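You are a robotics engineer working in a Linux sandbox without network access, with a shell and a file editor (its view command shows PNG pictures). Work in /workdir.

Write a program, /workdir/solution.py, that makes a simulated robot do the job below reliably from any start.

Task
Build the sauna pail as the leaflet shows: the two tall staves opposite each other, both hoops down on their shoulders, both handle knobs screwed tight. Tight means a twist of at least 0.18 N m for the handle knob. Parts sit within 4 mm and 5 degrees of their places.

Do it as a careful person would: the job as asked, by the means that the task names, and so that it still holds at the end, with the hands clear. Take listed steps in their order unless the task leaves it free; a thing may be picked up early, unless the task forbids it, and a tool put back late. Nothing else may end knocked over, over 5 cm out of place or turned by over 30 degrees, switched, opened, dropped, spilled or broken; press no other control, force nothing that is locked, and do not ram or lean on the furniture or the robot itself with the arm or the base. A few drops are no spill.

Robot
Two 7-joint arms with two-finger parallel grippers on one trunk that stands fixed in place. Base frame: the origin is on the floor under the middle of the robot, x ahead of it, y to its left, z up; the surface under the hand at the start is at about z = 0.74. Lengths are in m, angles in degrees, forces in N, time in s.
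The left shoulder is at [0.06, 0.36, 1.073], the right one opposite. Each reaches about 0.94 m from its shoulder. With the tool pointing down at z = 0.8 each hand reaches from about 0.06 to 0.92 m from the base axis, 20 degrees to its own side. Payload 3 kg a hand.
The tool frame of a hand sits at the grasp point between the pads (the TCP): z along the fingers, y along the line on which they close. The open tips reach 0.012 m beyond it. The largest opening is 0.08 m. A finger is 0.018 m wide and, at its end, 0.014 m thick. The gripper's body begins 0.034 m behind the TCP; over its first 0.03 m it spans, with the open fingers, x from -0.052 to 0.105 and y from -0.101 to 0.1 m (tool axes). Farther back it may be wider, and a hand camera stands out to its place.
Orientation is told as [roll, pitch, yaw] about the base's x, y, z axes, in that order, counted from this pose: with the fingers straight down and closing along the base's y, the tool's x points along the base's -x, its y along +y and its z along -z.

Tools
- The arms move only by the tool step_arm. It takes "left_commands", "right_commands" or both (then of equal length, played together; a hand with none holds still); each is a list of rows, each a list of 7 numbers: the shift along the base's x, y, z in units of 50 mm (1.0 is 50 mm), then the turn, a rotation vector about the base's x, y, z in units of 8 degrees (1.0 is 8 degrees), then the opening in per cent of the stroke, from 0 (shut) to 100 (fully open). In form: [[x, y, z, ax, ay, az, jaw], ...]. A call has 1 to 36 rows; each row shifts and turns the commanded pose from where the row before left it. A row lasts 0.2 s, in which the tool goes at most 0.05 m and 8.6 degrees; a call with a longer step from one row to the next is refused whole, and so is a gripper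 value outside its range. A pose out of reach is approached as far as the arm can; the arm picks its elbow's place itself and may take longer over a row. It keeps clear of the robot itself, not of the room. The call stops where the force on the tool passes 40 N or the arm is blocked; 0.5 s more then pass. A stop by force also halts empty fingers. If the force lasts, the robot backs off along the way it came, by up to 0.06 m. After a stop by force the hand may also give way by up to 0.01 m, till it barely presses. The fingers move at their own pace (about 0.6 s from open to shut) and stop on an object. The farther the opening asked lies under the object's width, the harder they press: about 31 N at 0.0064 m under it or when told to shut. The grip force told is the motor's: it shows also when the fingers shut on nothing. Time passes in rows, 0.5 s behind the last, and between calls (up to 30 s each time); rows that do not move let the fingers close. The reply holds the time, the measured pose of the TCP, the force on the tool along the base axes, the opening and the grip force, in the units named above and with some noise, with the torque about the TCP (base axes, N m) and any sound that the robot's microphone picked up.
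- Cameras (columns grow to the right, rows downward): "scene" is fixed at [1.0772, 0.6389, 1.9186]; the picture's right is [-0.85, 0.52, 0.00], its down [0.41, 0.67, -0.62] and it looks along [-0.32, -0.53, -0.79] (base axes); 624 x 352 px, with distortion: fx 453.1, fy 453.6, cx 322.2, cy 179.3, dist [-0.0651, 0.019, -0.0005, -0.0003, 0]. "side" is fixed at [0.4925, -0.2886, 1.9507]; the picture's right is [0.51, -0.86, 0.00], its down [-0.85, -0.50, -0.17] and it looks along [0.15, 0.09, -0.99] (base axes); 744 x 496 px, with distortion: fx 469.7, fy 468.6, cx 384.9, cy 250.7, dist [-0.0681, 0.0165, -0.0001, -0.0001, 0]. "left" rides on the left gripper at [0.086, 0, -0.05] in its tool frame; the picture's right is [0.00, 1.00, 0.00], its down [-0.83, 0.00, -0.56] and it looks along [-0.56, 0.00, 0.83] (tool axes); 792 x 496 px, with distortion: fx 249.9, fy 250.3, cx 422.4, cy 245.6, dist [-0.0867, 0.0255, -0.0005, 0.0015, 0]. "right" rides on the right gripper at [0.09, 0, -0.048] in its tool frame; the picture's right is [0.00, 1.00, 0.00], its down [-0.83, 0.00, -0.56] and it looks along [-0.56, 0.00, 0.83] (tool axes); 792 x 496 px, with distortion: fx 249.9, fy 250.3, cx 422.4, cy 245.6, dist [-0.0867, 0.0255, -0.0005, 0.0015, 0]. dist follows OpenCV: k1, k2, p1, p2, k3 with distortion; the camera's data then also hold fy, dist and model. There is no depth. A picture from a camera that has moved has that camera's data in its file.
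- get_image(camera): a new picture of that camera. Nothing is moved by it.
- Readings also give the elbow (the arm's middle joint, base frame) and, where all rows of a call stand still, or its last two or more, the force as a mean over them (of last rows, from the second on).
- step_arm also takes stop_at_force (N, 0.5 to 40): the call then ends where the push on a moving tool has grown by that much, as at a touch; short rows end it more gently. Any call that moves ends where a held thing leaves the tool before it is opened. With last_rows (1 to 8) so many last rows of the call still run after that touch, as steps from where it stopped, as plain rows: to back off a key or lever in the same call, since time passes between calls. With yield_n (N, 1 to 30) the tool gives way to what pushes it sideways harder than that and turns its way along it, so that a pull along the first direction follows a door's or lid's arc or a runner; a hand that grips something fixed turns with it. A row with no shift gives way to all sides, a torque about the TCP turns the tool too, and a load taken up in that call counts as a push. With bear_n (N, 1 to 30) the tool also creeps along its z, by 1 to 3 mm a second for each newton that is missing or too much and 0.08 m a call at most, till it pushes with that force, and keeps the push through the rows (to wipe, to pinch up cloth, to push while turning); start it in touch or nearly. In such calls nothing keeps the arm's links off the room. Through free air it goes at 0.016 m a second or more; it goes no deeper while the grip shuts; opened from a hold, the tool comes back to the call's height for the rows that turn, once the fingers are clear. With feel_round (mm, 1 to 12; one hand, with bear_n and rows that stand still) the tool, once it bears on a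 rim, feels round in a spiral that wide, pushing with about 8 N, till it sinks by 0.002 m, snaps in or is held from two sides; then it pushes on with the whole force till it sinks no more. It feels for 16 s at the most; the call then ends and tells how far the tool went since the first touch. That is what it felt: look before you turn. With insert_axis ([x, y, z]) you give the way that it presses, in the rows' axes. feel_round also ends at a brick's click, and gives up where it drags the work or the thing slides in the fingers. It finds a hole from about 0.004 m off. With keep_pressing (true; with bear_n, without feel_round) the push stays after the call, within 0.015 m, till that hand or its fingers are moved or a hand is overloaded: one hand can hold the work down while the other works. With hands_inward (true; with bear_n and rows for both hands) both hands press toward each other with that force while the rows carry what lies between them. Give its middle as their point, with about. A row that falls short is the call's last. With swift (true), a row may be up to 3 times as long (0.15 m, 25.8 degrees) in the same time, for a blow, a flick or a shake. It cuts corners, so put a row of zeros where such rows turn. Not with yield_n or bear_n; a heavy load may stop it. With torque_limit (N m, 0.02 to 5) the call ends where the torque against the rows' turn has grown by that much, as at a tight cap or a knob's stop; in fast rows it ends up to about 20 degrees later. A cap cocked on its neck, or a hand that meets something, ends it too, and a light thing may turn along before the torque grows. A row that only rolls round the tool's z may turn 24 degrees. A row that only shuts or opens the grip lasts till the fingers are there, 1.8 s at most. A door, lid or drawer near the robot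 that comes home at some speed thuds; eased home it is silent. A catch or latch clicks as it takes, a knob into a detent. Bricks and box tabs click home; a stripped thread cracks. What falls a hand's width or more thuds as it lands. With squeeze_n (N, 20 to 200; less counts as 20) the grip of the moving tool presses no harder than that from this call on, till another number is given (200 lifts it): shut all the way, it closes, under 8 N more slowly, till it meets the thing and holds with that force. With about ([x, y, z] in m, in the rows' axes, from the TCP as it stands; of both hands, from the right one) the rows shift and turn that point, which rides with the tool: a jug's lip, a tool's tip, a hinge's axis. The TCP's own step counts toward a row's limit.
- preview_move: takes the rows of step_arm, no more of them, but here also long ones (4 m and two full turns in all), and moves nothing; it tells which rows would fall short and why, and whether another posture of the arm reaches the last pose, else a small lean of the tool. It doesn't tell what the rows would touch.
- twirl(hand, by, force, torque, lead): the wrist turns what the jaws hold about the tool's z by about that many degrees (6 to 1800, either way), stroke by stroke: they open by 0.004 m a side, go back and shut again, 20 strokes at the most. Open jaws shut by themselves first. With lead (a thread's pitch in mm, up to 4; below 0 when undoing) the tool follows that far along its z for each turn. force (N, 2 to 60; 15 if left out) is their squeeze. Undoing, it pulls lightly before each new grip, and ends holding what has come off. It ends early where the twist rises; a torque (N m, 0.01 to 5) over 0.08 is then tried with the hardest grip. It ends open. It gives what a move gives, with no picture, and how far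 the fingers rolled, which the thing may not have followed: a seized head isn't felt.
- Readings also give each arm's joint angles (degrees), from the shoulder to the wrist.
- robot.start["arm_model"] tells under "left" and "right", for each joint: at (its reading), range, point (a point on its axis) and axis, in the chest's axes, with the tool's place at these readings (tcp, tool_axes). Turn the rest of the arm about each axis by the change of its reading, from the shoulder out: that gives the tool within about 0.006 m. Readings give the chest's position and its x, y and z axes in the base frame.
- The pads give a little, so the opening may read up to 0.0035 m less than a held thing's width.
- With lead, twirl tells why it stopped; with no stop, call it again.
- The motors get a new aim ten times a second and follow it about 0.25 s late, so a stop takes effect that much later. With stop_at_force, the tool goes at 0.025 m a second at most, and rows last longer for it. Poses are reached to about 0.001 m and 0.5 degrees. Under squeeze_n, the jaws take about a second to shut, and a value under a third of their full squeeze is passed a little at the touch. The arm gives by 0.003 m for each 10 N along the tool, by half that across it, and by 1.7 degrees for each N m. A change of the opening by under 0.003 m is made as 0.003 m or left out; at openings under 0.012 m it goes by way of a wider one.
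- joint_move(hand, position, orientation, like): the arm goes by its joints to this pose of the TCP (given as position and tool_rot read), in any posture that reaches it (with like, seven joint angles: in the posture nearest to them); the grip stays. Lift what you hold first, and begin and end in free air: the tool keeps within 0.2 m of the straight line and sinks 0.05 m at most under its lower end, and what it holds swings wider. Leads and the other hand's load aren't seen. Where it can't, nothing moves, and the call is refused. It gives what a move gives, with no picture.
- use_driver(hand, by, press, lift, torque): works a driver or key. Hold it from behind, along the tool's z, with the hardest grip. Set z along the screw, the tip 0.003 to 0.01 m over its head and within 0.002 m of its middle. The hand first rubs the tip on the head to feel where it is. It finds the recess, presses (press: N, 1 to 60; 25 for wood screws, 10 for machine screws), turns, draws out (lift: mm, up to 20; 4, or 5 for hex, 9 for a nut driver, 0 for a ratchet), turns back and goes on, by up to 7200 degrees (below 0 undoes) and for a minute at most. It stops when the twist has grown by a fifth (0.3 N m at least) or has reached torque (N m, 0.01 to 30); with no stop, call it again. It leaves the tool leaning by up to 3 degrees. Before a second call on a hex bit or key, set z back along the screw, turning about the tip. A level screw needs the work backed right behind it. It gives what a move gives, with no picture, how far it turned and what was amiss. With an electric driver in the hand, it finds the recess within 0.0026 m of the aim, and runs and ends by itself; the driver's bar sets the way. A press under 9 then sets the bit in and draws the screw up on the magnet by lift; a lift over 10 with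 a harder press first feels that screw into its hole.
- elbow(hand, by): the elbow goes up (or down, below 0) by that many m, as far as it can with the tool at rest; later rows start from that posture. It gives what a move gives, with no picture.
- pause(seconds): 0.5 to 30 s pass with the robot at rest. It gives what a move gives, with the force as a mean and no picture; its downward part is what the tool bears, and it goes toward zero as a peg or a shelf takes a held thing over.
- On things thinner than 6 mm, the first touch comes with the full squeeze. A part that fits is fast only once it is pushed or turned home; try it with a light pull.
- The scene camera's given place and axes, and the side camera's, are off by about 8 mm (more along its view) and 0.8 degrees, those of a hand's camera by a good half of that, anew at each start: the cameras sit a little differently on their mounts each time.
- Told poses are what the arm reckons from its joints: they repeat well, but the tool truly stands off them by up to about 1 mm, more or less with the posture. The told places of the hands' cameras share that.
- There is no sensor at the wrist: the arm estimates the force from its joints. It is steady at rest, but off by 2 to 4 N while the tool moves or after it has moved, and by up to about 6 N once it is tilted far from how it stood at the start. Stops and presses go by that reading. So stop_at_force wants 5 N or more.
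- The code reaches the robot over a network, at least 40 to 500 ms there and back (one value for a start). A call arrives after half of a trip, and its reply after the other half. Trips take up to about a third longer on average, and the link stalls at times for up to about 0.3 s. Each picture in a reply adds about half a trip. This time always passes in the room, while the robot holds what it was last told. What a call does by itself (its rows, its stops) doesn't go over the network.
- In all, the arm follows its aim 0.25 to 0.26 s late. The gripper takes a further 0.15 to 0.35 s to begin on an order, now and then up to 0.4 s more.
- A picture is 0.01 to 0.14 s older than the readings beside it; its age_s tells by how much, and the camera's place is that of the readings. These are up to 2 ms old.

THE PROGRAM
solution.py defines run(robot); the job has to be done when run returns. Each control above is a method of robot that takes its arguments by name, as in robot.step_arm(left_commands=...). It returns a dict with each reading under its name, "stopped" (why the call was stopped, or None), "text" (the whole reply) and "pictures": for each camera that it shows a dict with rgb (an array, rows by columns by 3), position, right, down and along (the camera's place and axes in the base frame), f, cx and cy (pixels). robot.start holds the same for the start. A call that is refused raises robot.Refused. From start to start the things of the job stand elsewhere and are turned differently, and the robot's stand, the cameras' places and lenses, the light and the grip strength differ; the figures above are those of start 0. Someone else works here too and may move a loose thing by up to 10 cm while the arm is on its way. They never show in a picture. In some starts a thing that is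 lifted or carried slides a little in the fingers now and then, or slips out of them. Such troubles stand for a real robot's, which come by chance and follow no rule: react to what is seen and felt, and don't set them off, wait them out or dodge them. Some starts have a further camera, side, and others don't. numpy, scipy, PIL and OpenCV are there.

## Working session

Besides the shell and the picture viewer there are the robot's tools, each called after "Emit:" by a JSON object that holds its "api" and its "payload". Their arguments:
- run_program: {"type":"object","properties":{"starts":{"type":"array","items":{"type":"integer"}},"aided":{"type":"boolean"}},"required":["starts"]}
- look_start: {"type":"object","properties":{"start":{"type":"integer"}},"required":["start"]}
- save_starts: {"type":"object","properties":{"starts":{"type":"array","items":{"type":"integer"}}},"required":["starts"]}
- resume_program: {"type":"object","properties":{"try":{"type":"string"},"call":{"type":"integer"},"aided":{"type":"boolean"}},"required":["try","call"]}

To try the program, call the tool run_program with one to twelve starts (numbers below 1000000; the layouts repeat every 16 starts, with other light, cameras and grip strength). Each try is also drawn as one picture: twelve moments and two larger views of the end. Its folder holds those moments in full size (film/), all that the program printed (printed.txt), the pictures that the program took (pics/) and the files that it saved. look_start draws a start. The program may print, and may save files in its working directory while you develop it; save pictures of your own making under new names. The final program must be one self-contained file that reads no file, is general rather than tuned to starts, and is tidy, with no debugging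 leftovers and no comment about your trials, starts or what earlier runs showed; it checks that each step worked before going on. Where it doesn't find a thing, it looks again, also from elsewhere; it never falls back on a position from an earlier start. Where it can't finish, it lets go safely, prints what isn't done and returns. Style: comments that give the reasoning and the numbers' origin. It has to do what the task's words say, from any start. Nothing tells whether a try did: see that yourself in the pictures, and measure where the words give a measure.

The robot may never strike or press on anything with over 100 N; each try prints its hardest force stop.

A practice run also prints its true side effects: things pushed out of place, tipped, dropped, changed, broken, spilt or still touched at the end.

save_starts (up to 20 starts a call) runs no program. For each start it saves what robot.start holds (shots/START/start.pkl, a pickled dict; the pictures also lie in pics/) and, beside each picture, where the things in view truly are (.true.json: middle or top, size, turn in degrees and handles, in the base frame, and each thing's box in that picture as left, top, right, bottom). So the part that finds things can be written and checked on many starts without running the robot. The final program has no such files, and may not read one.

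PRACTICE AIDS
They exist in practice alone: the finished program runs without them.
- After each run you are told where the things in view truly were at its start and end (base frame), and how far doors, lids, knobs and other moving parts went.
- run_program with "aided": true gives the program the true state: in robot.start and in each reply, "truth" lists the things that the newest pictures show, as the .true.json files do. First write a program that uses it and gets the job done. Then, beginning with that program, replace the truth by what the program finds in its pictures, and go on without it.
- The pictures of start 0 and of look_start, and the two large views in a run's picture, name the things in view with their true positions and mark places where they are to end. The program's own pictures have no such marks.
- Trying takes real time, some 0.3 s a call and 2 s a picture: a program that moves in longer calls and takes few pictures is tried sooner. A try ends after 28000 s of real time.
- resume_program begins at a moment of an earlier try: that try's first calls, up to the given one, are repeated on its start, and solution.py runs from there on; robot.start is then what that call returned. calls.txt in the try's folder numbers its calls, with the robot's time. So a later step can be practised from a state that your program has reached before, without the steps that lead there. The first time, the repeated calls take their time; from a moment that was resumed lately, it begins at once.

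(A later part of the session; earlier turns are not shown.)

```bash
cd /workdir; cat dev/src/60_job.py dev/src/90_run.py
```

```text
# ------------------------------------------------------------------ the job

def stave_grips(tall):
    """Across the thickness near the top, either way round. Leaning the hand over, and gripping
    5 mm off the middle, lets it pass close by a tall stave's neck."""
    x, z, width = (-0.0004, NECK_HEIGHT - 0.009, 0.010) if tall else (0.0006, STAVE_HEIGHT - 0.014, 0.012)
    angles = [(-20, 0), (-30, 0), (-40, 0)] if tall else [(0, 0), (-14, 0), (14, 0), (-30, 0.005)]
    return [Grip(tool(-offset * heading(yaw) + (x, 0, z), yaw, lean), width, 0.036, abs(lean) / 60)
            for yaw in (-90, 90) for lean, offset in angles]


def ear_grips(radius, z, leans):
    """The camera is over the hoop's middle, and the hand leans outward."""
    return [Grip(frame(yaw=ear) @ tool((radius, 0, z), 0, lean), 0.0136, 0.04, abs(lean - leans[0]) / 30)
            for ear in (0, 180) for lean in leans]


def wall_grips(radius, z, turns, leans):
    """One finger inside a round wall and one outside."""
    return [Grip(frame(yaw=turn) @ tool((radius, 0, z), yaw, lean), 0.0025, 0.03, abs(lean) / 60)
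            for turn in turns for yaw in (-90, 90) for lean in leans]


def bar_grips(offsets, leans):
    """Across the width; towards an end where the pail leaves no room for the hand in the middle."""
    return [Grip(frame(yaw=yaw) @ tool((x, 0, 0.016 if lean else 0.0135), 0, lean), 0.0256, 0.045, abs(x) / 0.05 + abs(lean) / 40)
            for yaw in (0, 180) for x in offsets for lean in leans]


PAST_EARS = [turn for turn in range(0, 360, 15) if abs(wrap(turn, 180)) > 20]
GRIPS = {WIDE_HOOP: ear_grips(0.108, 0.017, (37, 45)),
         NARROW_HOOP: ear_grips(0.0995, 0.0135, (0, 10)),
         LINER: wall_grips(LINER_RADIUS - 0.0015, LINER_HEIGHT + 0.001, range(0, 360, 30), [0]),
         BAR: bar_grips([0], (0, 15)),
         KNOB: [Grip(tool((0, 0, 0.015), yaw), 0.029, 0.05, 0) for yaw in range(0, 360, 60)]}
SPARE_GRIPS = {WIDE_HOOP: wall_grips(0.092, 0.017, PAST_EARS, (0, -30, 30)),
               NARROW_HOOP: wall_grips(0.088, 0.016, PAST_EARS, (0, -30, 30)),
               BAR: bar_grips((0, -0.03, 0.03, -0.06, 0.06, -0.086, 0.086), (0, -20, 20, -40, 40, 55))}
STAVE_GRIPS = {SHORT: stave_grips(False), TALL: stave_grips(True)}
STAVE_LIFT = TENON + STAVE_HEIGHT + 0.02  # takes a tenon over the short staves
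FINGERTIP = 0.012
NEAR_ENOUGH = 0.695  # from the right shoulder; the upright hand reaches 0.79 m


class Job(Bench):
    def __init__(self, robot):
        super().__init__(robot)
        somewhere = frame(TABLE * UP)
        self.pail = Thing("pail", BOTTOM, somewhere)
        self.rack = Thing("rack", RACK, somewhere)
        self.wide = Thing("wide hoop", WIDE_HOOP, somewhere)
        self.narrow = Thing("narrow hoop", NARROW_HOOP, somewhere)
        self.liner = Thing("liner", LINER, somewhere)
        self.bar = Thing("handle bar", BAR, somewhere)
        self.knobs = [Thing("knob", KNOB, somewhere) for _ in range(2)]
        self.staves = [Thing("short stave", SHORT, slot, self.rack) for slot in RACK_SLOTS]
        self.filled = {}  # slot number: stave; the tall staves go into 0 and 6

    # -------------------------------------------------------------- finding the parts

    def overview(self):
        """Pictures of the table from above everything on it, with the hand turned three ways."""
        views = []
        for x, y, yaw in ((0.6, -0.45, 0), (0.7, -0.2, -70), (0.6, 0.05, 10), (0.7, -0.2, 100)):
            self.right.go((tool((x, y, 1.11), yaw), FREE), rest=1)
            views.append(self.right.look())
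        return views

    def find_parts(self):
        for arm in (self.left, self.right):
            arm.go((shifted(arm.pose, (1.12 - arm.position[2]) * UP), FREE))
        self.park(self.left)
        views = self.overview()
        # The camera's mount is unknown so far: find the bottom in one picture, then fit both to all.
        if not self.search(self.pail, views[:1], freedom=spread((10, 10, 8), (0.5, 0.5, 10))):
            raise Trouble("the pail's bottom is not to be seen")
        self.pail.pose = on_table(self.pail.pose)
        self.things.append(self.pail)
        for count in range(1, len(views) + 1):
            fit(self.pail, views[:count], self.things, reach=0.012, calibrate=True)
        self.things += [self.rack] + self.staves
        if not self.search(self.rack, views):
            raise Trouble("the rack is not to be seen")
        for stave in sorted(self.staves, key=lambda stave: self.neck_seen(stave, views))[-2:]:
            stave.name, stave.shape = "tall stave", TALL
        for thing in [self.liner, self.wide, self.narrow, self.bar] + self.knobs:
            if not self.search(thing, views):
                raise Trouble(f"the {thing.name} is not to be seen")
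            self.things.append(thing)
        room = self.room()
        self.area = room.low[:, :2].min(axis=0), room.high[:, :2].max(axis=0)
        self.calibrate(self.right, self.pail, [(180, -20), (70, 0), (-50, -25)], views)

    def neck_seen(self, stave, views):
        neck = Thing("neck", NECK, stave.pose)
        return match([neck], views, self.things + [neck])[0]

    def calibrate(self, arm, thing, angles, views=()):
        """Close looks at a thing's slots from several sides tell how the camera sits on the hand."""
        views = list(views) + self.views_of(arm, thing.position, angles, 0.13)
        for reach in (0.015, 0.005):
            thing.pose = on_table(thing.pose)
            fit(thing, views, self.things, reach=reach, calibrate=True)
        if self.match(thing, views) < SURE:
            raise Trouble(f"the pictures of the {thing.name} don't agree")
        arm.calibrated = True

    def use(self, arm):
        self.park(self.left if arm is self.right else self.right)
        if not arm.calibrated:
            self.calibrate(arm, self.rack, [(0, 0), (90, -15), (-90, -15), (-170, 0)])

    def bring_near(self):
        """Draws the bottom, under two fingertips, to where the right hand reaches its far side."""
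        arm = self.right
        away = (self.pail.position - arm.shoulder) * (1, 1, 0)
        if np.linalg.norm(away) < NEAR_ENOUGH + 0.005:
            return
        shift = NEAR_ENOUGH * unit(away) - away
        back = np.clip(np.linalg.norm(away) - 0.75, 0.01, 0.06)
        pose = tool(self.pail.position - back * unit(away) + (BOTTOM_HEIGHT + FINGERTIP) * UP, bearing(away))
        arm.opening = 0.06
        self.travel(arm, shifted(pose, 0.025 * UP))
        self.confirm(arm, self.pail, [arm.look()])
        arm.touch(shifted(pose, -0.004 * UP))
        arm.step(arm.rows([(shifted(arm.pose, shift), 0.006)]), bear_n=10)
        self.pail.pose = shifted(self.pail.pose, shift)
        arm.go((shifted(arm.pose, 0.1 * UP), NEAR), rest=1)
        self.confirm(arm, self.pail, [arm.look()])

    # -------------------------------------------------------------- staves

    def plan_staves(self):
        """The cheapest (stave, grip, slot) sequence in the leaflet's order, or None. Whether a grip
        can be used depends on which staves stand near it then, in the rack and in the pail."""
        arm = self.right
        waiting = [s for s in self.staves if s.parent is self.rack]
        sites = [Thing("slot", TALL if k % 6 == 0 else SHORT, slot, self.pail) for k, slot in enumerate(SLOTS)] + waiting
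        others = [t for t in self.things if t not in self.staves]
        ways = {}
        for k, site in enumerate(sites):
            room = Room(sites + others)
            for n, grip in enumerate(STAVE_GRIPS[site.shape] if k not in self.filled else []):
                rise = 0.08 if site.shape is TALL and k < 12 else STAVE_LIFT
                gaps, cost = self.column(arm, site.pose @ grip.pose, grip.opening, room, rise)
                if gaps is not None and gaps[len(sites):].min() > SNUG:
                    ways[k, n] = cost + grip.cost, {m for m in range(len(sites)) if m != k and gaps[m] < SNUG}
        moves = {}
        for (source, n), (slot, m) in itertools.product(ways, ways):
            if slot < 12 <= source and n == m and sites[source].shape is sites[slot].shape:
                (one, beside), (two, near) = ways[source, n], ways[slot, n]
                moves.setdefault((source, slot), []).append((one + two, n, (beside | near) - {source, slot}))
        known = {}

        def best(taken):
            empty = [[k for k in ks if k not in taken] for ks in ((0, 6), range(1, 6), range(7, 12))]
            slots = empty[0] or next((side for side in empty[1:] if 0 < len(side) < 5), empty[1] + empty[2])
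            if slots and taken not in known:
                known[taken] = np.inf, None
                for source, slot in itertools.product(taken, slots):
                    free = [(cost, n) for cost, n, blocks in moves.get((source, slot), []) if taken.isdisjoint(blocks)]
                    if free:
                        cost, n = min(free)
                        after, rest = best(taken ^ {source, slot})
                        cost += after + 0.5 * ({(slot - 1) % 12, (slot + 1) % 12} <= taken)  # a tight fit
                        if cost < known[taken][0]:
                            known[taken] = cost, [(sites[source], STAVE_GRIPS[sites[source].shape][n], slot)] + rest
            return known[taken] if slots else (0.0, [])

        return best(frozenset(self.filled) | frozenset(range(12, len(sites))))

    def choose_handle(self):
        """Numbers the slots so that the tall staves stand about 25 degrees left of the right arm's
        line of reach: then its last joint has room for all the others."""
        start = self.pail.pose
        wish = bearing(self.pail.position - self.right.shoulder) + 25
        for turn in sorted(range(0, 360, 30), key=lambda t: abs(wrap(yaw_of(start) + t - wish)))[:4]:
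            self.pail.pose = start @ frame(yaw=turn)
            if self.plan_staves()[1] is not None:
                return True
        return False

    def set_stave(self, stave, grip, slot):
        arm = self.right
        self.pick(arm, stave, grip)
        # The staves are wedges: 6 mm further out there are 3 mm more between the neighbours.
        self.lower(arm, SLOTS[slot], [(0.006, 0, 0.06 if stave.shape is TALL else STAVE_LIFT), (0.006, 0, TENON + 0.006)])
        self.release(arm, self.pail, SLOTS[slot])
        self.filled[slot] = stave

    def set_staves(self):
        while len(self.filled) < 12:
            self.attempt(self.next_stave)

    def next_stave(self):
        if not self.filled:
            self.bring_near()
            self.choose_handle()
        _, plan = self.plan_staves()
        if plan is None:
            raise Trouble("the staves are out of reach")
        self.set_stave(*plan[0])

    # -------------------------------------------------------------- putting parts on

    def sight(self, arm, first=False):
        """Looks at the held thing and the pail together, so that most errors of the camera cancel."""
        views = [arm.look()]
        self.follow(arm, views)
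        if first:
            self.confirm(arm, self.pail, views)
        else:
            self.track(self.pail, views, SETTLED, reach=0.002, start=self.pail.pose)

    def lower(self, arm, seat, stops, surveyed=False):
        """Brings the held thing down onto its seat in the pail. It looks at each stop, which is an
        offset from the seat, and then goes exactly over the next one before it sinks."""

        def holding(offset):
            return self.pail.pose @ seat @ frame(offset) @ inverse(arm.held.local)

        self.travel(arm, holding(stops[0]))
        for here, there in zip(stops, stops[1:] + [(0, 0, -0.003)]):
            self.follow(arm, [arm.look()]) if surveyed else self.sight(arm, here is stops[0])
            arm.touch(holding((*there[:2], here[2])), holding(there))
            if arm.position[2] > holding(there)[2, 3] + 0.005 and there[2] < 0:
                arm.step(arm.still(2), bear_n=15, feel_round=3, insert_axis=[0, 0, -1])
            if arm.position[2] > holding(there)[2, 3] + 0.006:
                raise Trouble(f"the {arm.held.name} is caught")
        self.sight(arm)

    def fetch(self, thing, seats, rise):
        """Takes the thing with a grip that suits one of its seats, too. Gives the arm and that seat.
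        Where no such grip can be had as it lies, it is first laid down elsewhere."""
        arms = (self.right, self.left)
        ways = [(self.effort(arm, thing, self.pail.pose @ seat, grip, rise) + (arm is self.left), arm, grip, seat)
                for arm, grip, seat in itertools.product(arms, GRIPS[thing.shape], seats)]
        ways = sorted((way for way in ways if way[0] < np.inf), key=lambda way: way[0])

        def cheapest(ways, pose):
            best = np.inf, None
            for way in ways:
                if way[0] < best[0]:
                    best = min(best, (way[0] + self.effort(way[1], thing, pose, way[2]), way[1:]), key=lambda b: b[0])
            return best[1]

        if ways and cheapest(ways, thing.pose) is None:
            spares = [(self.effort(arm, thing, thing.pose, grip), arm, grip)
                      for arm in arms for grip in SPARE_GRIPS.get(thing.shape, GRIPS[thing.shape])]
            spares = sorted((way for way in spares if way[0] < np.inf), key=lambda way: way[0])
            for pose in self.free_places(thing) if spares else []:
                # With a margin, as it won't lie exactly there.
                if all(cheapest(ways, shifted(pose, (x, 0, 0))) for x in (0.01, 0)) and cheapest(spares, pose):
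                    arm, grip = cheapest(spares, pose)
                    self.use(arm)
                    self.pick(arm, thing, grip)
                    self.put_down(arm, pose)
                    break
        if cheapest(ways, thing.pose) is None:
            raise Trouble(f"the {thing.name} is out of reach")
        arm, grip, seat = cheapest(ways, thing.pose)
        self.use(arm)
        self.pick(arm, thing, grip)
        return arm, seat

    def install(self, thing, level, yaws, heights):
        """Seats a thing at that level over the bottom. On the way it stops at the given heights."""
        seats = [frame((BOTTOM_HEIGHT + level) * UP, yaw) for yaw in yaws]
        arm, seat = self.fetch(thing, seats, heights[0] - level)
        self.lower(arm, seat, [(0, 0, height - level) for height in heights])
        self.release(arm, self.pail, seat)

    def set_hoop(self, hoop):
        if hoop is self.wide:
            self.install(hoop, SHOULDERS[0], (-90, 90), [STUD_HEIGHT + 0.02, STAVE_HEIGHT + 0.01, SHOULDERS[1] + 0.005, SHOULDERS[1] - 0.015])
        else:
            self.install(hoop, SHOULDERS[1], (-90, 90), [STUD_HEIGHT + 0.02, NECK_HEIGHT + 0.005, NECK_HEIGHT - 0.015, STAVE_HEIGHT + 0.005])

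    def set_liner(self):
        self.install(self.liner, 0, range(0, 360, 30), [STUD_HEIGHT + 0.02, NECK_HEIGHT + 0.005, STAVE_HEIGHT + 0.005, STAVE_HEIGHT - 0.03])

    def set_bar(self):
        seats = [frame((BOTTOM_HEIGHT + NECK_HEIGHT) * UP, yaw) for yaw in (0, 180)]
        arm, seat = self.fetch(self.bar, seats, 0.09)
        self.survey(arm, seat, [(0, side, 0.085) for side in (0.048, -0.048)], (0, 6))
        one, two = (carry(self.filled[slot].local, STUD_HEIGHT * UP) for slot in (0, 6))
        seat = frame((*(one + two)[:2] / 2, seat[2, 3]), yaw_of(seat) + bearing(one - two))
        say('studs', one, two)
        self.lower(arm, seat, [(0, 0, 0.04), (0, 0, 0.027)], surveyed=True)
        self.release(arm, self.pail, seat)

    def survey(self, arm, seat, offsets, slots):
        """The tall staves have some play, and the held thing hides their studs: so it is moved
        to either side, and each stave's lean is measured."""
        views = []
        for offset in offsets:
            self.travel(arm, self.pail.pose @ seat @ frame(offset) @ inverse(arm.held.local))
            views.append(arm.look())
            self.follow(arm, views[-1:])
        self.confirm(arm, self.pail, views)
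        for slot in slots:
            self.track(self.filled[slot], views, LEANING, start=self.pail.pose @ SLOTS[slot])

    def set_knob(self, knob, slot):
        seats = [SLOTS[slot] @ frame((STUD_HEIGHT - 0.002) * UP, yaw) for yaw in range(0, 360, 60)]
        arm, seat = self.fetch(knob, seats, 0.03)
        self.survey(arm, seat, [(0, side, 0.02) for side in (0.04, -0.04)], [slot])
        checkpoint('surveyed')
        raise KeyError

    def attempt(self, step, *arguments):
        for tries_left in range(2, -1, -1):
            try:
                return step(*arguments)
            except Trouble:
                if not tries_left or self.left.held or self.right.held:
                    raise

    def build(self):
        if not self.things:
            self.find_parts()
        self.set_staves()
        for hoop in (self.wide, self.narrow):
            if hoop.parent is not self.pail:
                self.attempt(self.set_hoop, hoop)
        if self.liner.parent is not self.pail:
            self.attempt(self.set_liner)
        if self.bar.parent is not self.pail:
            self.attempt(self.set_bar)
        for knob, slot in zip(self.knobs, (6, 0)):
            if knob.parent is not self.pail:
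                self.attempt(self.set_knob, knob, slot)
        self.park(self.right)


def run(robot):
    Job(robot).build()
```

```bash
cd /workdir; cat dev/build.py dev/debug.py dev/lib.py dev/ov.py dev/lg.sh dev/m7.py dev/mock.py dev/ed.py; ls runs; ls shots | head -30
```

```text
# usage: build.py final | dev [main.py] [run_folder call]
import sys,glob,pickle,base64,re,shutil
src=''.join(open(f).read() for f in sorted(glob.glob('/workdir/dev/src/*.py')))
if sys.argv[1]!='final':
    args=sys.argv[2:]; src+=open('/workdir/dev/debug.py').read()
    if args and args[0].endswith('.py'): src+=open(args.pop(0)).read()
    res=None
    if args:
        st=pickle.load(open(f'{args[0]}/state_{int(args[1]):03d}.pkl','rb'))
        first=pickle.load(open('/workdir/shots/0/start.pkl','rb'))
        for p in first['pictures'].values(): p.pop('rgb')
        res=base64.b64encode(pickle.dumps((st,first,int(args[1])))).decode()
    src+=f'\nRESUME = {res!r}\n'
compile(src,'solution.py','exec'); open('/workdir/solution.py','w').write(src)


# ===================== DEV ONLY =====================
import pickle, time, base64, traceback
_run = run
class Tap:
    def __init__(s, robot): s.r = robot; s.n = 0; s.clock = 0; s.start = robot.start; s.Refused = robot.Refused; s.log = open('log.txt', 'w')
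    def __getattr__(s, name):
        def call(**kw):
            rep = getattr(s.r, name)(**kw); s.n += 1; s.clock = rep.get('clock', s.clock); s.last = rep
            h = kw.get('hand') or ('left' if 'left_commands' in kw else 'right')
            if name != 'get_image' and h + '_position' in rep:
                s.log.write(f"#{s.n} t={s.clock:.1f} {name} {h} rows={len(kw.get(h + '_commands', []))} { {k: v for k, v in kw.items() if 'commands' not in k and k != 'hand'} } p={rep[h + '_position']} r={rep[h + '_tool_rot']} F={rep[h + '_contact_force']} M={rep[h + '_moment']} w={rep[h + '_gripper_width']} g={rep[h + '_gripper_force']} q={np.round(rep[h + '_joint angles']).astype(int).tolist()} stop={rep['stopped']}\n")
                extra = [l for l in rep['text'].splitlines() if l.strip() and not l.split(':')[0].strip().startswith(('left_', 'right_', 'clock', 'chest'))]
                if extra: s.log.write('    ' + ' | '.join(extra)[:600] + '\n')
            else: s.log.write(f"#{s.n} {name} {kw if name == 'get_image' else rep.get('text', '')[:300]}\n")
            s.log.flush()
            return rep
        return call
def say(*a): TAP.log.write('  > ' + ' '.join(map(str, a)) + '\n'); TAP.log.flush()
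def show(t): return f"{t.name} {np.round(t.position*1e3,1)} yaw {yaw_of(t.pose):.1f} tilt {tilt_of(t.pose):.1f}"
def delta(a, b):
    d = inverse(a) @ b; return f"{np.round(d[:3,3]*1e3,1)} {np.round(Rotation.from_matrix(d[:3,:3]).as_rotvec(degrees=True),1)}"
SHAPES = {k: v for k, v in list(globals().items()) if isinstance(v, Shape)}
class Pick(pickle.Pickler):
    def persistent_id(s, o):
        if isinstance(o, Shape): return next((k for k, v in SHAPES.items() if v is o), None)
        if isinstance(o, Tap): return 'robot'
class Unpick(pickle.Unpickler):
    def persistent_load(s, k): return TAP if k == 'robot' else SHAPES[k]
def plain(job):
    ts = job.things
    def ref(v):
        if isinstance(v, Thing): return ('T', next(i for i, t in enumerate(allt) if t is v))
        if isinstance(v, Arm): return ('A', v.name)
        if isinstance(v, Grip): return ('G', tuple(v))
        if isinstance(v, list): return ('L', [ref(x) for x in v])
        if isinstance(v, dict): return ('D', {k: ref(x) for k, x in v.items()})
        return ('V', v)
    allt = [job.pail, job.rack, job.wide, job.narrow, job.liner, job.bar] + job.knobs + job.staves
    T = [(t.name, next((k for k, v in SHAPES.items() if v is t.shape), None), t.local, ref(t.parent)) for t in allt]
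    J = {k: ref(v) for k, v in vars(job).items() if k not in ('robot', 'left', 'right', 'views')}
    A = {a.name: {k: ref(v) for k, v in vars(a).items() if k != 'robot'} for a in (job.left, job.right)}
    return dict(T=T, J=J, A=A)
def restore(job, st):
    allt = [job.pail, job.rack, job.wide, job.narrow, job.liner, job.bar] + job.knobs + job.staves
    def de(r):
        k, v = r
        return allt[v] if k == 'T' else Grip(*v) if k == 'G' else getattr(job, v) if k == 'A' else [de(x) for x in v] if k == 'L' else {a: de(x) for a, x in v.items()} if k == 'D' else v
    for t, (n, s, l, p) in zip(allt, st['T']): t.name, t.shape, t.local, t.parent = n, SHAPES[s] if s else t.shape, l, de(p)
    for k, v in st['J'].items(): setattr(job, k, de(v))
    for n, a in st['A'].items():
        for k, v in a.items(): setattr(getattr(job, n), k, de(v))
def checkpoint(tag):
    if TAP: pickle.dump(plain(JOB), open(f'state_{TAP.n:03d}.pkl', 'wb')); say('STATE', TAP.n, tag)
def overlay(view, group, things, scale=1.5):
    P, T, O, K, _ = view.outline(group, things); im = cv2.resize(view.lens['rgb'], None, fx=scale, fy=scale, interpolation=cv2.INTER_CUBIC)
    if len(P):
        off, slope, c = view.edges(P, T, O, K, 0.002); u = (view.project(P) + .5) * scale - .5
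        ok = (np.abs(off) < np.maximum(1.5, 0.0012 * np.linalg.norm(slope, axis=1))) & (c > 1.5 * FAINT)
        for p, g, k in zip(u, ok, K): cv2.circle(im, (int(round(p[0])), int(round(p[1]))), 1, ((0, 255, 0) if k != 2 else (0, 255, 255)) if g else ((255, 0, 0) if k != 2 else (255, 0, 255)), -1)
    return np.ascontiguousarray(im[::-1, ::-1])
def hook(cls, name, after=None, before=None):
    if not hasattr(cls, name): return
    old = getattr(cls, name)
    def new(self, *a, **k):
        c = before(self, *a, **k) if before else None
        r = old(self, *a, **k)
        if after: after(self, c, r, *a, **k)
        return r
    setattr(cls, name, new)
def _looked(arm, c, view):
    view.n = TAP.n; lens = dict(view.lens); lens['rgb'] = cv2.imencode('.png', lens['rgb'])[1]
    pickle.dump(dict(lens=lens, arm=arm.name, state=plain(JOB), truth=TAP.last.get('truth')), open(f'look_{TAP.n:03d}.pkl', 'wb'))
def _tracked(job, c, ok, thing, views, *a, **k):
    m = match(job.group(thing), views, job.things)
    say('track', thing.name, 'ok' if ok else 'FAILED', f'{m[0]:.2f} n={m[1]:.0f}', 'moved', delta(c, thing.pose), '->', show(thing))
def _searched(job, c, ok, thing, views, *a, **k):
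    ts = job.things + [t for t in job.group(thing) if t not in job.things]; m = match(job.group(thing), views, ts)
    say('search', ok, f'{m[0]:.2f} n={m[1]:.0f}', show(thing))
TAP = JOB = None
def install():
    hook(Arm, 'look', _looked)
    hook(Bench, 'track', _tracked, lambda j, t, *a, **k: t.pose)
    hook(Bench, 'search', _searched)
    hook(Bench, 'travel', lambda j, c, r, arm, goal, *a, **k: say('arrived', delta(goal, arm.pose), 'posture', (lambda p: p and (round(p.last_joint), round(p.swivel), round(p.stretch, 3), np.round(p.elbow, 2)))(arm.posture(goal)), 'elbow', np.round(arm.elbow, 2)))
    hook(Job, 'calibrate', lambda j, c, r, arm, *a, **k: say('mount', arm.name, delta(np.eye(4), arm.mount), show(j.pail)))
    for n in MARKS: hook(Job, n, before=lambda j, *a, n=n, **k: checkpoint(n + ' ' + ' '.join(x.name if isinstance(x, Thing) else str(np.round(tool_angles(x.pose))) if isinstance(x, Grip) else str(x) if isinstance(x, int) else '' for x in a)))
    old = Trouble.__init__
    def init(self, *a): old(self, *a); say('TROUBLE', *a)
    Trouble.__init__ = init
MARKS = ['choose_handle', 'bring_near', 'set_stave', 'set_hoop', 'set_liner', 'set_bar', 'set_knob', 'inspect']
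def run(robot):
    global TAP
    TAP = Tap(robot); install(); old = Job.__init__
    def init(self, robot):
        global JOB
        JOB = self
        if RESUME:
            now = robot.start; st, first, n = pickle.loads(base64.b64decode(RESUME)); robot.start = first; TAP.n = n
            old(self, robot); restore(self, st)
        else: old(self, robot)
    Job.__init__ = init
    try: (MAIN if 'MAIN' in globals() else _run)(TAP)
    except Exception as e:
        where = ' < '.join(f'{f.name}:{f.lineno}' for f in traceback.extract_tb(e.__traceback__)[::-1] if f.name not in ('new', 'run'))
        say('EXC', repr(e), where); print('EXC', repr(e)[:200], where[:200])
    checkpoint('end'); print('calls', TAP.n, 'clock', TAP.clock, 'cpu', round(time.process_time()))
# dev only: load the sources and fake a robot for offline work
import glob, pickle, time, json
SRC=''.join(open(f).read() for f in sorted(glob.glob('/workdir/dev/src/*.py')))
exec(compile(SRC,'solution','exec'))
class Fake:
    def __init__(s,k): s.start=pickle.load(open(f'/workdir/shots/{k}/start.pkl','rb'))
def oldview(arm,run,tag,width=0.08):
    p=list(pickle.load(open(f'{run}/{tag}.pkl','rb'))['pictures'].values())[0]
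    arm.pose=camera_pose(p)@inverse(arm.camera); arm.width=width
    return View(p,arm)
def overlay(view,group,things,scale=2,crop=True):
    P,T,O,K,_=view.outline(group,things); im=cv2.resize(view.lens['rgb'],None,fx=scale,fy=scale,interpolation=cv2.INTER_CUBIC)
    if len(P):
        off,slope,c=view.edges(P,T,O,K,0.002); u=(view.project(P)+.5)*scale-.5
        ok=(np.abs(off)<np.maximum(1.5,0.0012*np.linalg.norm(slope,axis=1)))&(c>1.5*FAINT)
        for p,g,k in zip(u,ok,K): cv2.circle(im,(int(round(p[0])),int(round(p[1]))),1,((0,255,0) if k!=2 else (0,255,255)) if g else ((255,0,0) if k!=2 else (255,0,255)),-1)
    return np.ascontiguousarray(im[::-1,::-1])
def save(name,ims,ncol=2):
    H=max(i.shape[0] for i in ims); W=max(i.shape[1] for i in ims)
    ims=[np.pad(i,((0,H-i.shape[0]),(0,W-i.shape[1]),(0,0))) for i in ims]
    while len(ims)%ncol: ims.append(ims[0]*0)
    cv2.imwrite(f'/workdir/v/{name}.png',np.vstack([np.hstack(ims[i:i+ncol]) for i in range(0,len(ims),ncol)])[...,::-1])
def show(t): return f"{t.name} {np.round(t.position*1e3,1)} yaw {yaw_of(t.pose):.1f} tilt {tilt_of(t.pose):.1f}"
_dbg=open('/workdir/dev/debug.py').read()
exec(_dbg[_dbg.index('SHAPES ='):_dbg.index('class Pick')]); exec(_dbg[_dbg.index('def plain'):_dbg.index('def checkpoint')]); exec(_dbg[_dbg.index('def delta'):_dbg.index('SHAPES =')])
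def rundir(n): return glob.glob(f'/workdir/runs/{int(n):03d}_*')[0] if isinstance(n,int) else f'/workdir/runs/{n[0]:03d}_start{n[1]}'
def loadlook(run,n,job=None):
    d=pickle.load(open(f'{rundir(run)}/look_{n:03d}.pkl','rb')); d['lens']['rgb']=cv2.imdecode(d['lens']['rgb'],1)
    J=job or Job(Fake(0))
    if job is None: restore(J,d['state'])
    A=getattr(J,d['arm']); keep=A.pose,A.width; st=d['state']['A'][d['arm']]; A.pose,A.width=st['pose'][1],st['width'][1]
    v=View(d['lens'],A)
    if job is not None: A.pose,A.width=keep
    return J,v
def loadstate(run,n):
    J=Job(Fake(0)); restore(J,pickle.load(open(f'{rundir(run)}/state_{n:03d}.pkl','rb'))); return J
def looks(run): return sorted(int(f[-7:-4]) for f in glob.glob(rundir(run)+'/look_*.pkl'))
# ov.py name run start n[,n..] [run start n ...]: overlays of all known things, in the state before each look's fit
import sys; exec(open('/workdir/dev/lib.py').read())
a=sys.argv[2:]; ims=[]; sc=1.2
if a[0].startswith('x'): sc=float(a.pop(0)[1:])
for r,s,ns in zip(a[0::3],a[1::3],a[2::3]):
    for n in ns.split(','):
        J,v=loadlook((int(r),int(s)),int(n)); im=overlay(v,J.things,J.things,sc); cv2.putText(im,f'{r}/{s}/{n}',(5,20),0,.6,(255,255,0),2); ims.append(im)
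save(sys.argv[1],ims,2 if len(ims)>1 else 1)
#!/bin/bash
# lg.sh [run] : compact log
d=$(ls -d /workdir/runs/${1:-}* | tail -1)
sed -e "s/\(left\|right\) joints allow a turn about the tool's z of: \[[-0-9., ]*\]\( | \)\?//g; s/stops so far: [0-9]*, the hardest at [0-9]* N\( | \)\?//" $d/log.txt | grep -v -e '^ *$' -e get_image -e '^ *stopped in row' | sed -e 's/np.float64//g; s/step_arm //; s/ stop=None//; s/ M=\[[^]]*\]//; s/ {} / /; s/array//g; s/  */ /g; s/stopped in row/row/; s/ (\(left\|right\) hand)//; s/the force on the tool changed by.*/TOUCH/; s/; the commanded pose.*//; s/{.stop_at_force.: 8}/touch/; s/ q=\[[^]]*\]//; s/\[ /[/g; s/ \]/]/g'
def MAIN(robot):
    J = Job(robot); R = J.right
    def yaw():
        J.track(J.pail, [R.look()])
    def sweep(sign, n):
        R.set_opening(0.0); out = []
        for k in range(n):
            r = R.read(robot.step_arm(right_commands=[[0, 0, 0, 0, 0, sign * 0.375 * (k > 1), 0]] + R.still(4), bear_n=20))
            out.append((r['right_tool_rot'][2], r['right_moment'][2]))
        say('SWEEP', out)
        R.set_opening(0.05); yaw()
    sweep(-1, 22); checkpoint('tight')
    sweep(1, 22)
# offline dry run of the motion logic: ideal robot, no pictures
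import sys
__name__='mock'; exec(open('dev/t2.py').read())
class Mock(Fake):
    class Refused(Exception): pass
    def __init__(s,k): super().__init__(k); s.t=0; s.n=0; s.pics=0; s.maxsw=0
    def reply(s):
        r={'stopped':None,'text':'','clock':s.t}
        for a in (s.job.left,s.job.right):
            y,p,ro=tool_angles(a.pose); po=a.posture(a.pose); q=list(a.joints)
            if po: q[6]=po.last_joint
            r.update({a.name+'_position':a.position,a.name+'_tool_rot':[ro,p,y],a.name+'_gripper_width':a.width,a.name+'_contact_force':[0,0,0],a.name+'_moment':[0,0,0],a.name+'_joint angles':q,a.name+'_elbow':po.elbow if po else a.elbow})
        return r
    def step_arm(s,left_commands=None,right_commands=None,**k):
        a=s.job.left if left_commands else s.job.right; rows=left_commands or right_commands; s.t+=0.8+0.2*len(rows); s.n+=1
        if 'stop_at_force' in k or 'bear_n' in k: s.t+=0
        P=a.pose.copy()
        for r in rows:
            assert np.linalg.norm(r[:3])<=1 and np.linalg.norm(r[3:6])*8<=8.6,r
            P[:3,3]+=np.array(r[:3])*.05; P[:3,:3]=Rotation.from_rotvec(np.array(r[3:6])*8,degrees=True).as_matrix()@P[:3,:3]
            po=a.posture(P)
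            if po is None: print('   !! unreachable',np.round(P[:3,3],3),np.round(tool_angles(P)))
            else: s.maxsw=max(s.maxsw,po.swivel)
        a.pose=P; a.width=rows[-1][6]*0.0008 or s.grip
        return s.reply()
    def elbow(s,**k): return s.reply()
    def pause(s,**k): return s.reply()
    def twirl(s,**k): return s.reply()
def mockjob(k):
    J=truejob(k); M=Mock(k); M.job=J; J.robot=J.left.robot=J.right.robot=M
    def look(a): M.pics+=1; return None
    Arm.look=look; Bench.track=lambda *a,**k:True
    old=Bench.pick
    def pick(self,arm,thing,grip): self.robot.grip=grip.width; return old(self,arm,thing,grip)
    if not hasattr(Bench,'_p'): Bench.pick=pick; Bench._p=1
    for a in (J.left,J.right): a.go((shifted(a.pose,(1.12-a.position[2])*UP),FREE))
    J.park(J.left)
    return J,M
def mockreal(k,run=9):
    J0=truejob(k); import os
    f=f'runs/{run:03d}_start{k}/state_018.pkl'; S=loadstate((run,k),18) if os.path.exists(f) else loadstate(8,18)
    J,M=mockjob(k)
    for a,b in zip([J.bar]+J.knobs,[S.bar]+S.knobs): a.pose=on_table(b.pose); J.things.append(a)
    def cal(self,arm,thing,angles,views=()): print('   calibration views',len(self.views_of(arm,thing.position,angles,0.13))); arm.calibrated=True
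    room=J.room(); J.area=room.low[:,:2].min(axis=0),room.high[:,:2].max(axis=0)
    Job.calibrate=cal; J.right.calibrated=True
    return J,M
if sys.argv[0].endswith('mock.py'):
  quick='q' in sys.argv
  old=Bench.pick
  def pk(self,arm,thing,grip):
      if thing.shape not in (SHORT,TALL): print(f'  t={self.robot.t:.0f} cpu={time.time()-t:.0f} pick',arm.name,show(thing),np.round(grip.pose[:3,3],3),np.round(tool_angles(thing.pose@grip.pose)))
      return old(self,arm,thing,grip)
  Bench.pick=pk
  for k in [int(a) for a in sys.argv[1:] if a!='q']:
    J,M=mockreal(k); t=time.time()
    try:
        if quick:
            J.bring_near(); J.choose_handle()
            for s,g,j in J.plan_staves()[1]: s.parent,s.local=J.pail,SLOTS[j]; J.filled[j]=s
        J.build(); r='ok'
    except Trouble as e: r='TROUBLE '+str(e)
    print(k,r,f'phi0={yaw_of(J.pail.pose):.0f} t={M.t:.0f} calls={M.n} pics={M.pics} cpu={time.time()-t:.0f} swivel={M.maxsw:.0f}')
def sub(p,*pairs):
    p='/workdir/dev/'+p; s=open(p).read()
    for a,b in zip(pairs[::2],pairs[1::2]):
        assert s.count(a)==1,(p,a,s.count(a)); s=s.replace(a,b)
    open(p,'w').write(s)
002_start0
003_start0
004_start0
005_start0
006_start0
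007_start0
008_start0
009_start1
009_start13
009_start4
009_start5
009_start6
009_start7
010_start0
010_start11
010_start2
010_start3
010_start4
010_start9
011_start0
011_start3
011_start4
012_start4
013_start4
014_start4
015_start4
016_start4
017_start4
018_start4
019_start4
020_start4
0
1
10
11
12
13
14
15
2
3
4
5
6
7
8
9
```

View /workdir/start0/pics/000_side.png

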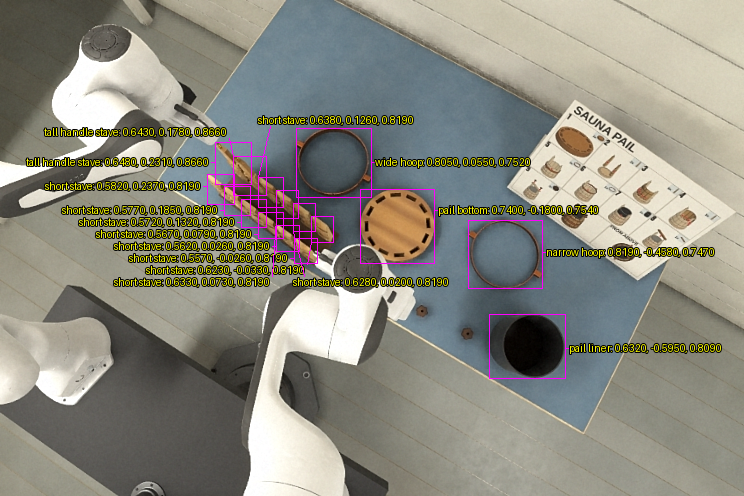

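```bash
cd /workdir; for r in 017 018 019; do echo == $r; dev/lg.sh $r | cut -c1-330 | head -50; done
```

```text
== 017
#261 t=675.2 right rows=5 p=[0.6641, -0.2398, 1.0088] r=[0.6, 0.3, -162.9] F=[-0.2, 0.9, 0.0] w=0.0298 g=21.4
 > arrived [-1.3 1.1 0.7] [-0.2 0. 0.] posture (-186, 1, (0.547), ([0.22, -0.32, 1.36])) elbow [0.22 -0.36 1.36]
 > track knob ok 0.90 n=29 moved [0.5 0. 1.1] [0.2 0.4 -0.] -> knob [664.8 -239.4 994.9] yaw -162.9 tilt 0.7
#263 t=677.6 right rows=8 touch p=[0.6658, -0.239, 0.9984] r=[0.4, 0.4, -162.9] F=[-0.6, 0.7, 0.6] w=0.0295 g=20.7 stop=row 8: TOUCH
 > track knob ok 0.80 n=28 moved [-0.1 0.1 0.] [-0.1 -0.1 0.] -> knob [666.7 -238.9 984.3] yaw -162.9 tilt 0.5
 > gap [1.1 0.3 1.8] [-0. 0.2 0.]
 > STATE 264 touched
#265 t=697.1 twirl right rows=0 {'by': 360, 'force': 15, 'torque': 0.25, 'lead': 1.0} p=[0.6642, -0.2398, 0.998] r=[-0.3, -0.2, 17.1] F=[-0.3, 0.4, -0.1] w=0.0456 g=0.1
 fingers rolled: 360.0 | strokes: 3
#267 t=725.8 twirl right rows=0 {'by': 360, 'force': 15, 'torque': 0.25, 'lead': 1.0} p=[0.6642, -0.2406, 0.9968] r=[-0.3, 0.3, 16.8] F=[-1.0, 0.2, -0.5] w=0.0456 g=0.1
 fingers rolled: 360.0 | strokes: 4
#269 t=754.2 twirl right rows=0 {'by': 360, 'force': 15, 'torque': 0.25, 'lead': 1.0} p=[0.6636, -0.2407, 0.9953] r=[-0.6, 0.3, 16.8] F=[0.7, -0.4, -0.8] w=0.0461 g=0.0
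 fingers rolled: 360.0 | strokes: 4
#271 t=756.2 right rows=6 p=[0.6636, -0.2407, 1.0259] r=[-0.6, 0.3, 16.8] F=[-0.9, 0.6, 0.0] w=0.0501 g=0.0
 > STATE 272 end
== 018
#273 t=758.1 right rows=6 p=[0.6635, -0.2408, 0.9951] r=[-0.6, 0.3, 16.8] F=[0.6, 0.5, -0.1] w=0.0501 g=0.1
#274 t=821.7 twirl right rows=0 {'by': 1800, 'force': 15, 'torque': 0.25, 'lead': 1.0} p=[0.6659, -0.2402, 0.9923] r=[-0.1, -0.3, -93.6] F=[-0.8, 0.9, 0.6] w=0.047 g=0.1
 fingers rolled: 1010.0 | strokes: 7
 > {'stopped': None, 'clock': 821.7, 'fingers rolled': 1010.0, 'strokes': 7}
#276 t=845.5 twirl right rows=0 {'by': 1800, 'force': 15, 'torque': 0.25, 'lead': 1.0} p=[0.6657, -0.2397, 0.9926] r=[0.0, 0.8, 43.2] F=[-0.5, -0.1, -0.3] w=0.0468 g=0.1 stop=the twist at the wrist rose to the torque asked for
 fingers rolled: 87.0 | strokes: 3 | stopped: the twist at the wrist rose to the torque asked for
 > {'stopped': 'the twist at the wrist rose to the torque asked for', 'clock': 845.5, 'fingers rolled': 87.0, 'strokes': 3}
 > STATE 277 tight
#278 t=847.0 right rows=2 p=[0.6655, -0.2396, 0.9925] r=[0.0, 0.8, 43.2] F=[-1.0, 0.1, -0.3] w=0.0288 g=21.2
#279 t=848.4 right rows=4 p=[0.6654, -0.2395, 0.9925] r=[0.0, 0.8, 41.9] F=[-1.5, 1.1, -0.2] w=0.0288 g=21.3
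#280 t=849.7 right rows=4 p=[0.6655, -0.2395, 0.9925] r=[0.0, 0.9, 40.6] F=[-0.9, 1.0, 0.1] w=0.0288 g=21.1
#281 t=851.1 right rows=4 p=[0.6657, -0.2394, 0.9925] r=[0.1, 0.9, 39.2] F=[-0.7, 0.9, -0.1] w=0.0288 g=21.2
#282 t=852.5 right rows=4 p=[0.666, -0.2396, 0.9926] r=[0.2, 1.0, 37.4] F=[-1.8, 0.5, 1.2] w=0.0288 g=20.7
#283 t=853.9 right rows=4 p=[0.6658, -0.2393, 0.9925] r=[-0.2, 0.7, 35.8] F=[-0.8, 1.0, 1.0] w=0.029 g=21.1
#284 t=855.2 right rows=4 p=[0.6657, -0.2392, 0.9925] r=[-0.2, 0.8, 34.2] F=[-1.8, 1.4, -0.5] w=0.0291 g=20.8
#285 t=856.6 right rows=4 p=[0.6658, -0.2393, 0.9925] r=[-0.1, 0.8, 32.3] F=[-1.9, 0.7, 0.5] w=0.0293 g=20.9
#286 t=858.0 right rows=4 p=[0.6658, -0.2394, 0.9925] r=[0.1, 0.9, 30.9] F=[-1.4, 0.3, -0.2] w=0.0293 g=21.0
#288 t=859.5 right rows=2 p=[0.6658, -0.2393, 0.9926] r=[0.1, 0.9, 30.4] F=[-0.7, 0.3, 0.5] w=0.0503 g=0.0
 > STATE 289 end
== 019
#274 t=815.9 twirl right rows=0 {'by': 720, 'force': 15, 'torque': 0.1, 'lead': 1.0} p=[0.6655, -0.2397, 0.9932] r=[-0.1, 0.7, 16.5] F=[-0.7, -0.2, 0.0] w=0.047 g=0.1
 fingers rolled: 720.0 | strokes: 6
 > track pail ok 0.92 n=299 moved [-0.8 0.1 0.8] [0.2 0.2 0.5] -> pail [742.5 -217.1 741.1] yaw 16.9 tilt 0.1
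#276 t=856.1 twirl right rows=0 {'by': 720, 'force': 15, 'torque': 0.1, 'lead': 1.0} p=[0.6657, -0.2401, 0.9928] r=[1.3, 1.2, 76.2] F=[-1.0, -0.1, 0.0] w=0.0466 g=0.1 stop=the twist at the wrist rose to the torque asked for
 fingers rolled: 360.0 | strokes: 5 | stopped: the twist at the wrist rose to the torque asked for
 > track pail ok 0.91 n=335 moved [0.3 0. -0.2] [0. -0.1 -0.3] -> pail [742.8 -216.9 740.9] yaw 16.6 tilt 0.1
#278 t=858.6 right rows=2 p=[0.6657, -0.2401, 0.9929] r=[1.2, 1.2, 76.2] F=[-1.0, 0.0, 0.0] w=0.0295 g=20.9
#279 t=860.0 right rows=4 {'bear_n': 15} p=[0.6662, -0.24, 0.9921] r=[0.9, 1.1, 76.2] F=[-6.1, -1.5, 14.9] w=0.0297 g=21.2
#280 t=862.1 right rows=25 {'bear_n': 15, 'torque_limit': 0.32} p=[0.6657, -0.24, 0.9922] r=[1.3, 1.0, 70.6] F=[-2.9, 0.0, 0.9] w=0.0294 g=21.1 stop=row 4: the torque grew by the amount asked
#281 t=863.5 right rows=2 p=[0.6671, -0.2395, 0.9916] r=[1.3, 1.0, 70.7] F=[-1.2, 0.7, 0.4] w=0.0454 g=0.0
 > track pail ok 0.92 n=320 moved [0.1 -0.2 -0.1] [-0. -0. -0.1] -> pail [743. -217.1 740.8] yaw 16.5 tilt 0.1
#283 t=866.0 right rows=2 p=[0.6666, -0.2396, 0.9915] r=[1.2, 1.0, 70.7] F=[-1.9, 0.5, 0.2] w=0.0298 g=20.9
#284 t=867.4 right rows=4 {'bear_n': 15} p=[0.6669, -0.2395, 0.9914] r=[1.0, 1.0, 70.6] F=[-4.0, 0.8, 14.2] w=0.0298 g=21.4
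#285 t=870.3 right rows=25 {'bear_n': 15, 'torque_limit': 0.32} p=[0.6665, -0.2402, 0.9907] r=[0.5, 0.7, 58.6] F=[-1.8, 0.6, 1.7] w=0.0291 g=19.2 stop=row 9: the torque grew by the amount asked
#286 t=871.6 right rows=2 p=[0.667, -0.2398, 0.9902] r=[0.5, 0.7, 58.7] F=[-1.2, 0.4, 1.4] w=0.0451 g=0.1
 > track pail ok 0.94 n=310 moved [0.6 -0.1 -0.2] [0.1 0.1 0.] -> pail [743.6 -217. 740.7] yaw 16.5 tilt 0.1
#288 t=873.9 right rows=2 p=[0.667, -0.2399, 0.9907] r=[0.4, 0.7, 58.7] F=[-1.3, 0.4, 3.1] w=0.0291 g=21.0
#289 t=875.3 right rows=4 {'bear_n': 15} p=[0.6674, -0.2392, 0.9908] r=[0.3, 0.6, 58.6] F=[-4.6, -0.5, 15.5] w=0.0291 g=20.9
#290 t=876.9 right rows=25 {'bear_n': 15, 'torque_limit': 0.32} p=[0.6671, -0.2392, 0.9908] r=[0.3, 0.6, 54.9] F=[-1.5, 1.1, 0.5] w=0.0291 g=21.2 stop=row 4: the torque grew by the amount asked
#291 t=878.0 right rows=2 p=[0.6682, -0.2396, 0.9906] r=[0.3, 0.6, 54.9] F=[-0.6, 0.0, -0.8] w=0.0451 g=0.0
 > track pail ok 0.91 n=313 moved [-0.2 0.4 -0.3] [0. 0. -0.] -> pail [743.3 -216.7 740.4] yaw 16.5 tilt 0.1
 > STATE 292 tight
#293 t=880.0 right rows=2 p=[0.668, -0.2396, 0.9908] r=[0.3, 0.6, 54.9] F=[-1.6, 0.0, -0.1] w=0.0291 g=21.3
#294 t=881.4 right rows=4 {'bear_n': 15} p=[0.6683, -0.2392, 0.9905] r=[0.0, 0.5, 54.8] F=[-5.6, -0.8, 15.8] w=0.0291 g=20.7
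#295 t=882.8 right rows=4 {'bear_n': 15} p=[0.6685, -0.2393, 0.9905] r=[0.1, 0.3, 56.5] F=[-4.9, -2.1, 15.0] w=0.0291 g=20.5
#296 t=884.1 right rows=4 {'bear_n': 15} p=[0.6683, -0.2394, 0.9905] r=[0.0, 0.2, 58.6] F=[-4.4, 0.5, 15.9] w=0.0291 g=20.9
#297 t=885.5 right rows=4 {'bear_n': 15} p=[0.6687, -0.2393, 0.9905] r=[0.1, 0.5, 60.8] F=[-5.6, -0.4, 16.4] w=0.0291 g=21.0
#298 t=886.9 right rows=4 {'bear_n': 15} p=[0.6686, -0.2395, 0.9905] r=[0.1, 0.3, 62.5] F=[-5.4, -1.0, 15.2] w=0.0291 g=20.9
#299 t=888.3 right rows=4 {'bear_n': 15} p=[0.6685, -0.2394, 0.9905] r=[0.0, 0.3, 64.8] F=[-4.4, -0.2, 14.1] w=0.0291 g=21.3
#300 t=889.6 right rows=4 {'bear_n': 15} p=[0.6685, -0.2389, 0.9904] r=[0.0, 0.4, 66.6] F=[-3.3, -0.8, 16.3] w=0.0291 g=21.0
#301 t=891.0 right rows=4 {'bear_n': 15} p=[0.6683, -0.239, 0.9904] r=[-0.1, 0.4, 68.6] F=[-2.5, -0.4, 14.0] w=0.0291 g=20.8
#302 t=892.4 right rows=4 {'bear_n': 15} p=[0.6688, -0.2387, 0.9903] r=[-0.1, 0.5, 71.0] F=[-5.0, -0.1, 14.9] w=0.0291 g=20.8
#303 t=893.8 right rows=4 {'bear_n': 15} p=[0.6688, -0.239, 0.9903] r=[0.0, 0.5, 73.0] F=[-4.4, -0.6, 16.1] w=0.0291 g=20.9
#304 t=895.2 right rows=4 {'bear_n': 15} p=[0.6687, -0.2392, 0.9903] r=[0.0, 0.3, 74.9] F=[-1.9, 1.6, 14.8] w=0.0291 g=21.2
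#305 t=896.5 right rows=4 {'bear_n': 15} p=[0.6688, -0.2388, 0.9903] r=[-0.1, 0.5, 76.9] F=[-4.3, 0.8, 15.0] w=0.0291 g=20.9
#306 t=897.9 right rows=4 {'bear_n': 15} p=[0.6688, -0.2389, 0.9903] r=[-0.1, 0.5, 79.0] F=[-2.4, 0.8, 14.3] w=0.0291 g=20.8
#307 t=899.9 right rows=2 p=[0.6687, -0.2391, 0.9903] r=[0.0, 0.5, 79.0] F=[-0.3, 0.9, -0.3] w=0.0501 g=0.1
 > track pail ok 0.89 n=335 moved [0.6 -0.1 0.5] [0. -0.1 0.4] -> pail [743.9 -216.7 740.9] yaw 16.8 tilt 0.0
 > STATE 308 end
```

```bash
cd /workdir; for d in runs/01*; do echo $d $(stat -c %y $d/log.txt | cut -c12-19) $(stat -c %w $d | cut -c12-19) $(tail -1 $d/calls.txt | cut -c1-60); done; grep SWEEP runs/020_start4/log.txt; ls runs/020_start4 runs/020_start4/film; cat runs/020_start4/printed.txt
```

```text
runs/010_start0 21:00:30 20:58:27 32 77.1 s get_image
runs/010_start11 21:00:26 20:58:28 26 70.9 s get_image
runs/010_start2 21:00:25 20:58:27 26 70.8 s get_image
runs/010_start3 21:00:18 20:58:28 24 66.8 s step_arm
runs/010_start4 21:00:47 20:58:46 32 80.4 s get_image
runs/010_start9 21:00:48 20:58:49 32 78.4 s get_image
runs/011_start0 21:11:52 21:05:33 105 277.0 s get_image
runs/011_start3 21:11:36 21:05:33 99 262.1 s step_arm
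runs/011_start4 21:19:09 21:05:30 217 554.5 s get_image
runs/012_start4 21:35:27 21:21:55 237 625.1 s step_arm
runs/013_start4 21:41:28 21:38:08 238 629.2 s step_arm
runs/014_start4 21:44:24 21:42:57 245 641.5 s get_image
runs/015_start4 21:46:34 21:45:24 226 578.5 s step_arm
runs/016_start4 21:49:52 21:47:32 260 673.5 s get_image
runs/017_start4 21:57:48 21:51:47 272 756.2 s get_image
runs/018_start4 22:07:06 21:58:44 289 859.6 s get_image
runs/019_start4 22:55:37 22:47:45 308 900.0 s get_image
  > SWEEP [(54.8, 0.14), (54.9, 0.17), (52.4, 0.32), (49.4, 0.33), (46.7, 0.35), (43.8, 0.46), (40.2, 0.18), (37.3, 0.21), (34.2, 0.09), (31.4, 0.08), (28.3, 0.03), (25.2, 0.08), (22.1, 0.14), (19.4, 0.14), (16.6, 0.26), (13.6, 0.35), (10.5, 0.32), (7.4, 0.39), (4.4, 0.24), (1.6, 0.33), (-1.0, 0.52), (-4.1, 0.59)]
  > SWEEP [(-4.0, 0.5), (-4.1, 0.46), (-1.9, 0.06), (0.8, -0.08), (3.4, -0.15), (7.3, 0.32), (9.9, 0.07), (12.5, -0.07), (15.2, -0.27), (18.0, -0.37), (20.9, -0.45), (24.2, -0.35), (26.8, -0.47), (30.1, -0.46), (32.9, -0.49), (36.2, -0.3), (39.0, -0.27), (42.1, -0.42), (44.9, -0.35), (47.9, -0.43), (51.0, -0.47), (54.1, -0.41)]
runs/020_start4:
calls.txt
film
film.png
log.txt
look_317.pkl
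look_342.pkl
pics
printed.txt
solution.py
state_317.pkl
state_342.pkl

runs/020_start4/film:
00_756s.png
01_756s.png
02_816s.png
03_816s.png
04_860s.png
05_860s.png
06_906s.png
07_906s.png
08_955s.png
09_955s.png
10_956s.png
11_956s.png
calls 342 clock 955.4 cpu 2
```

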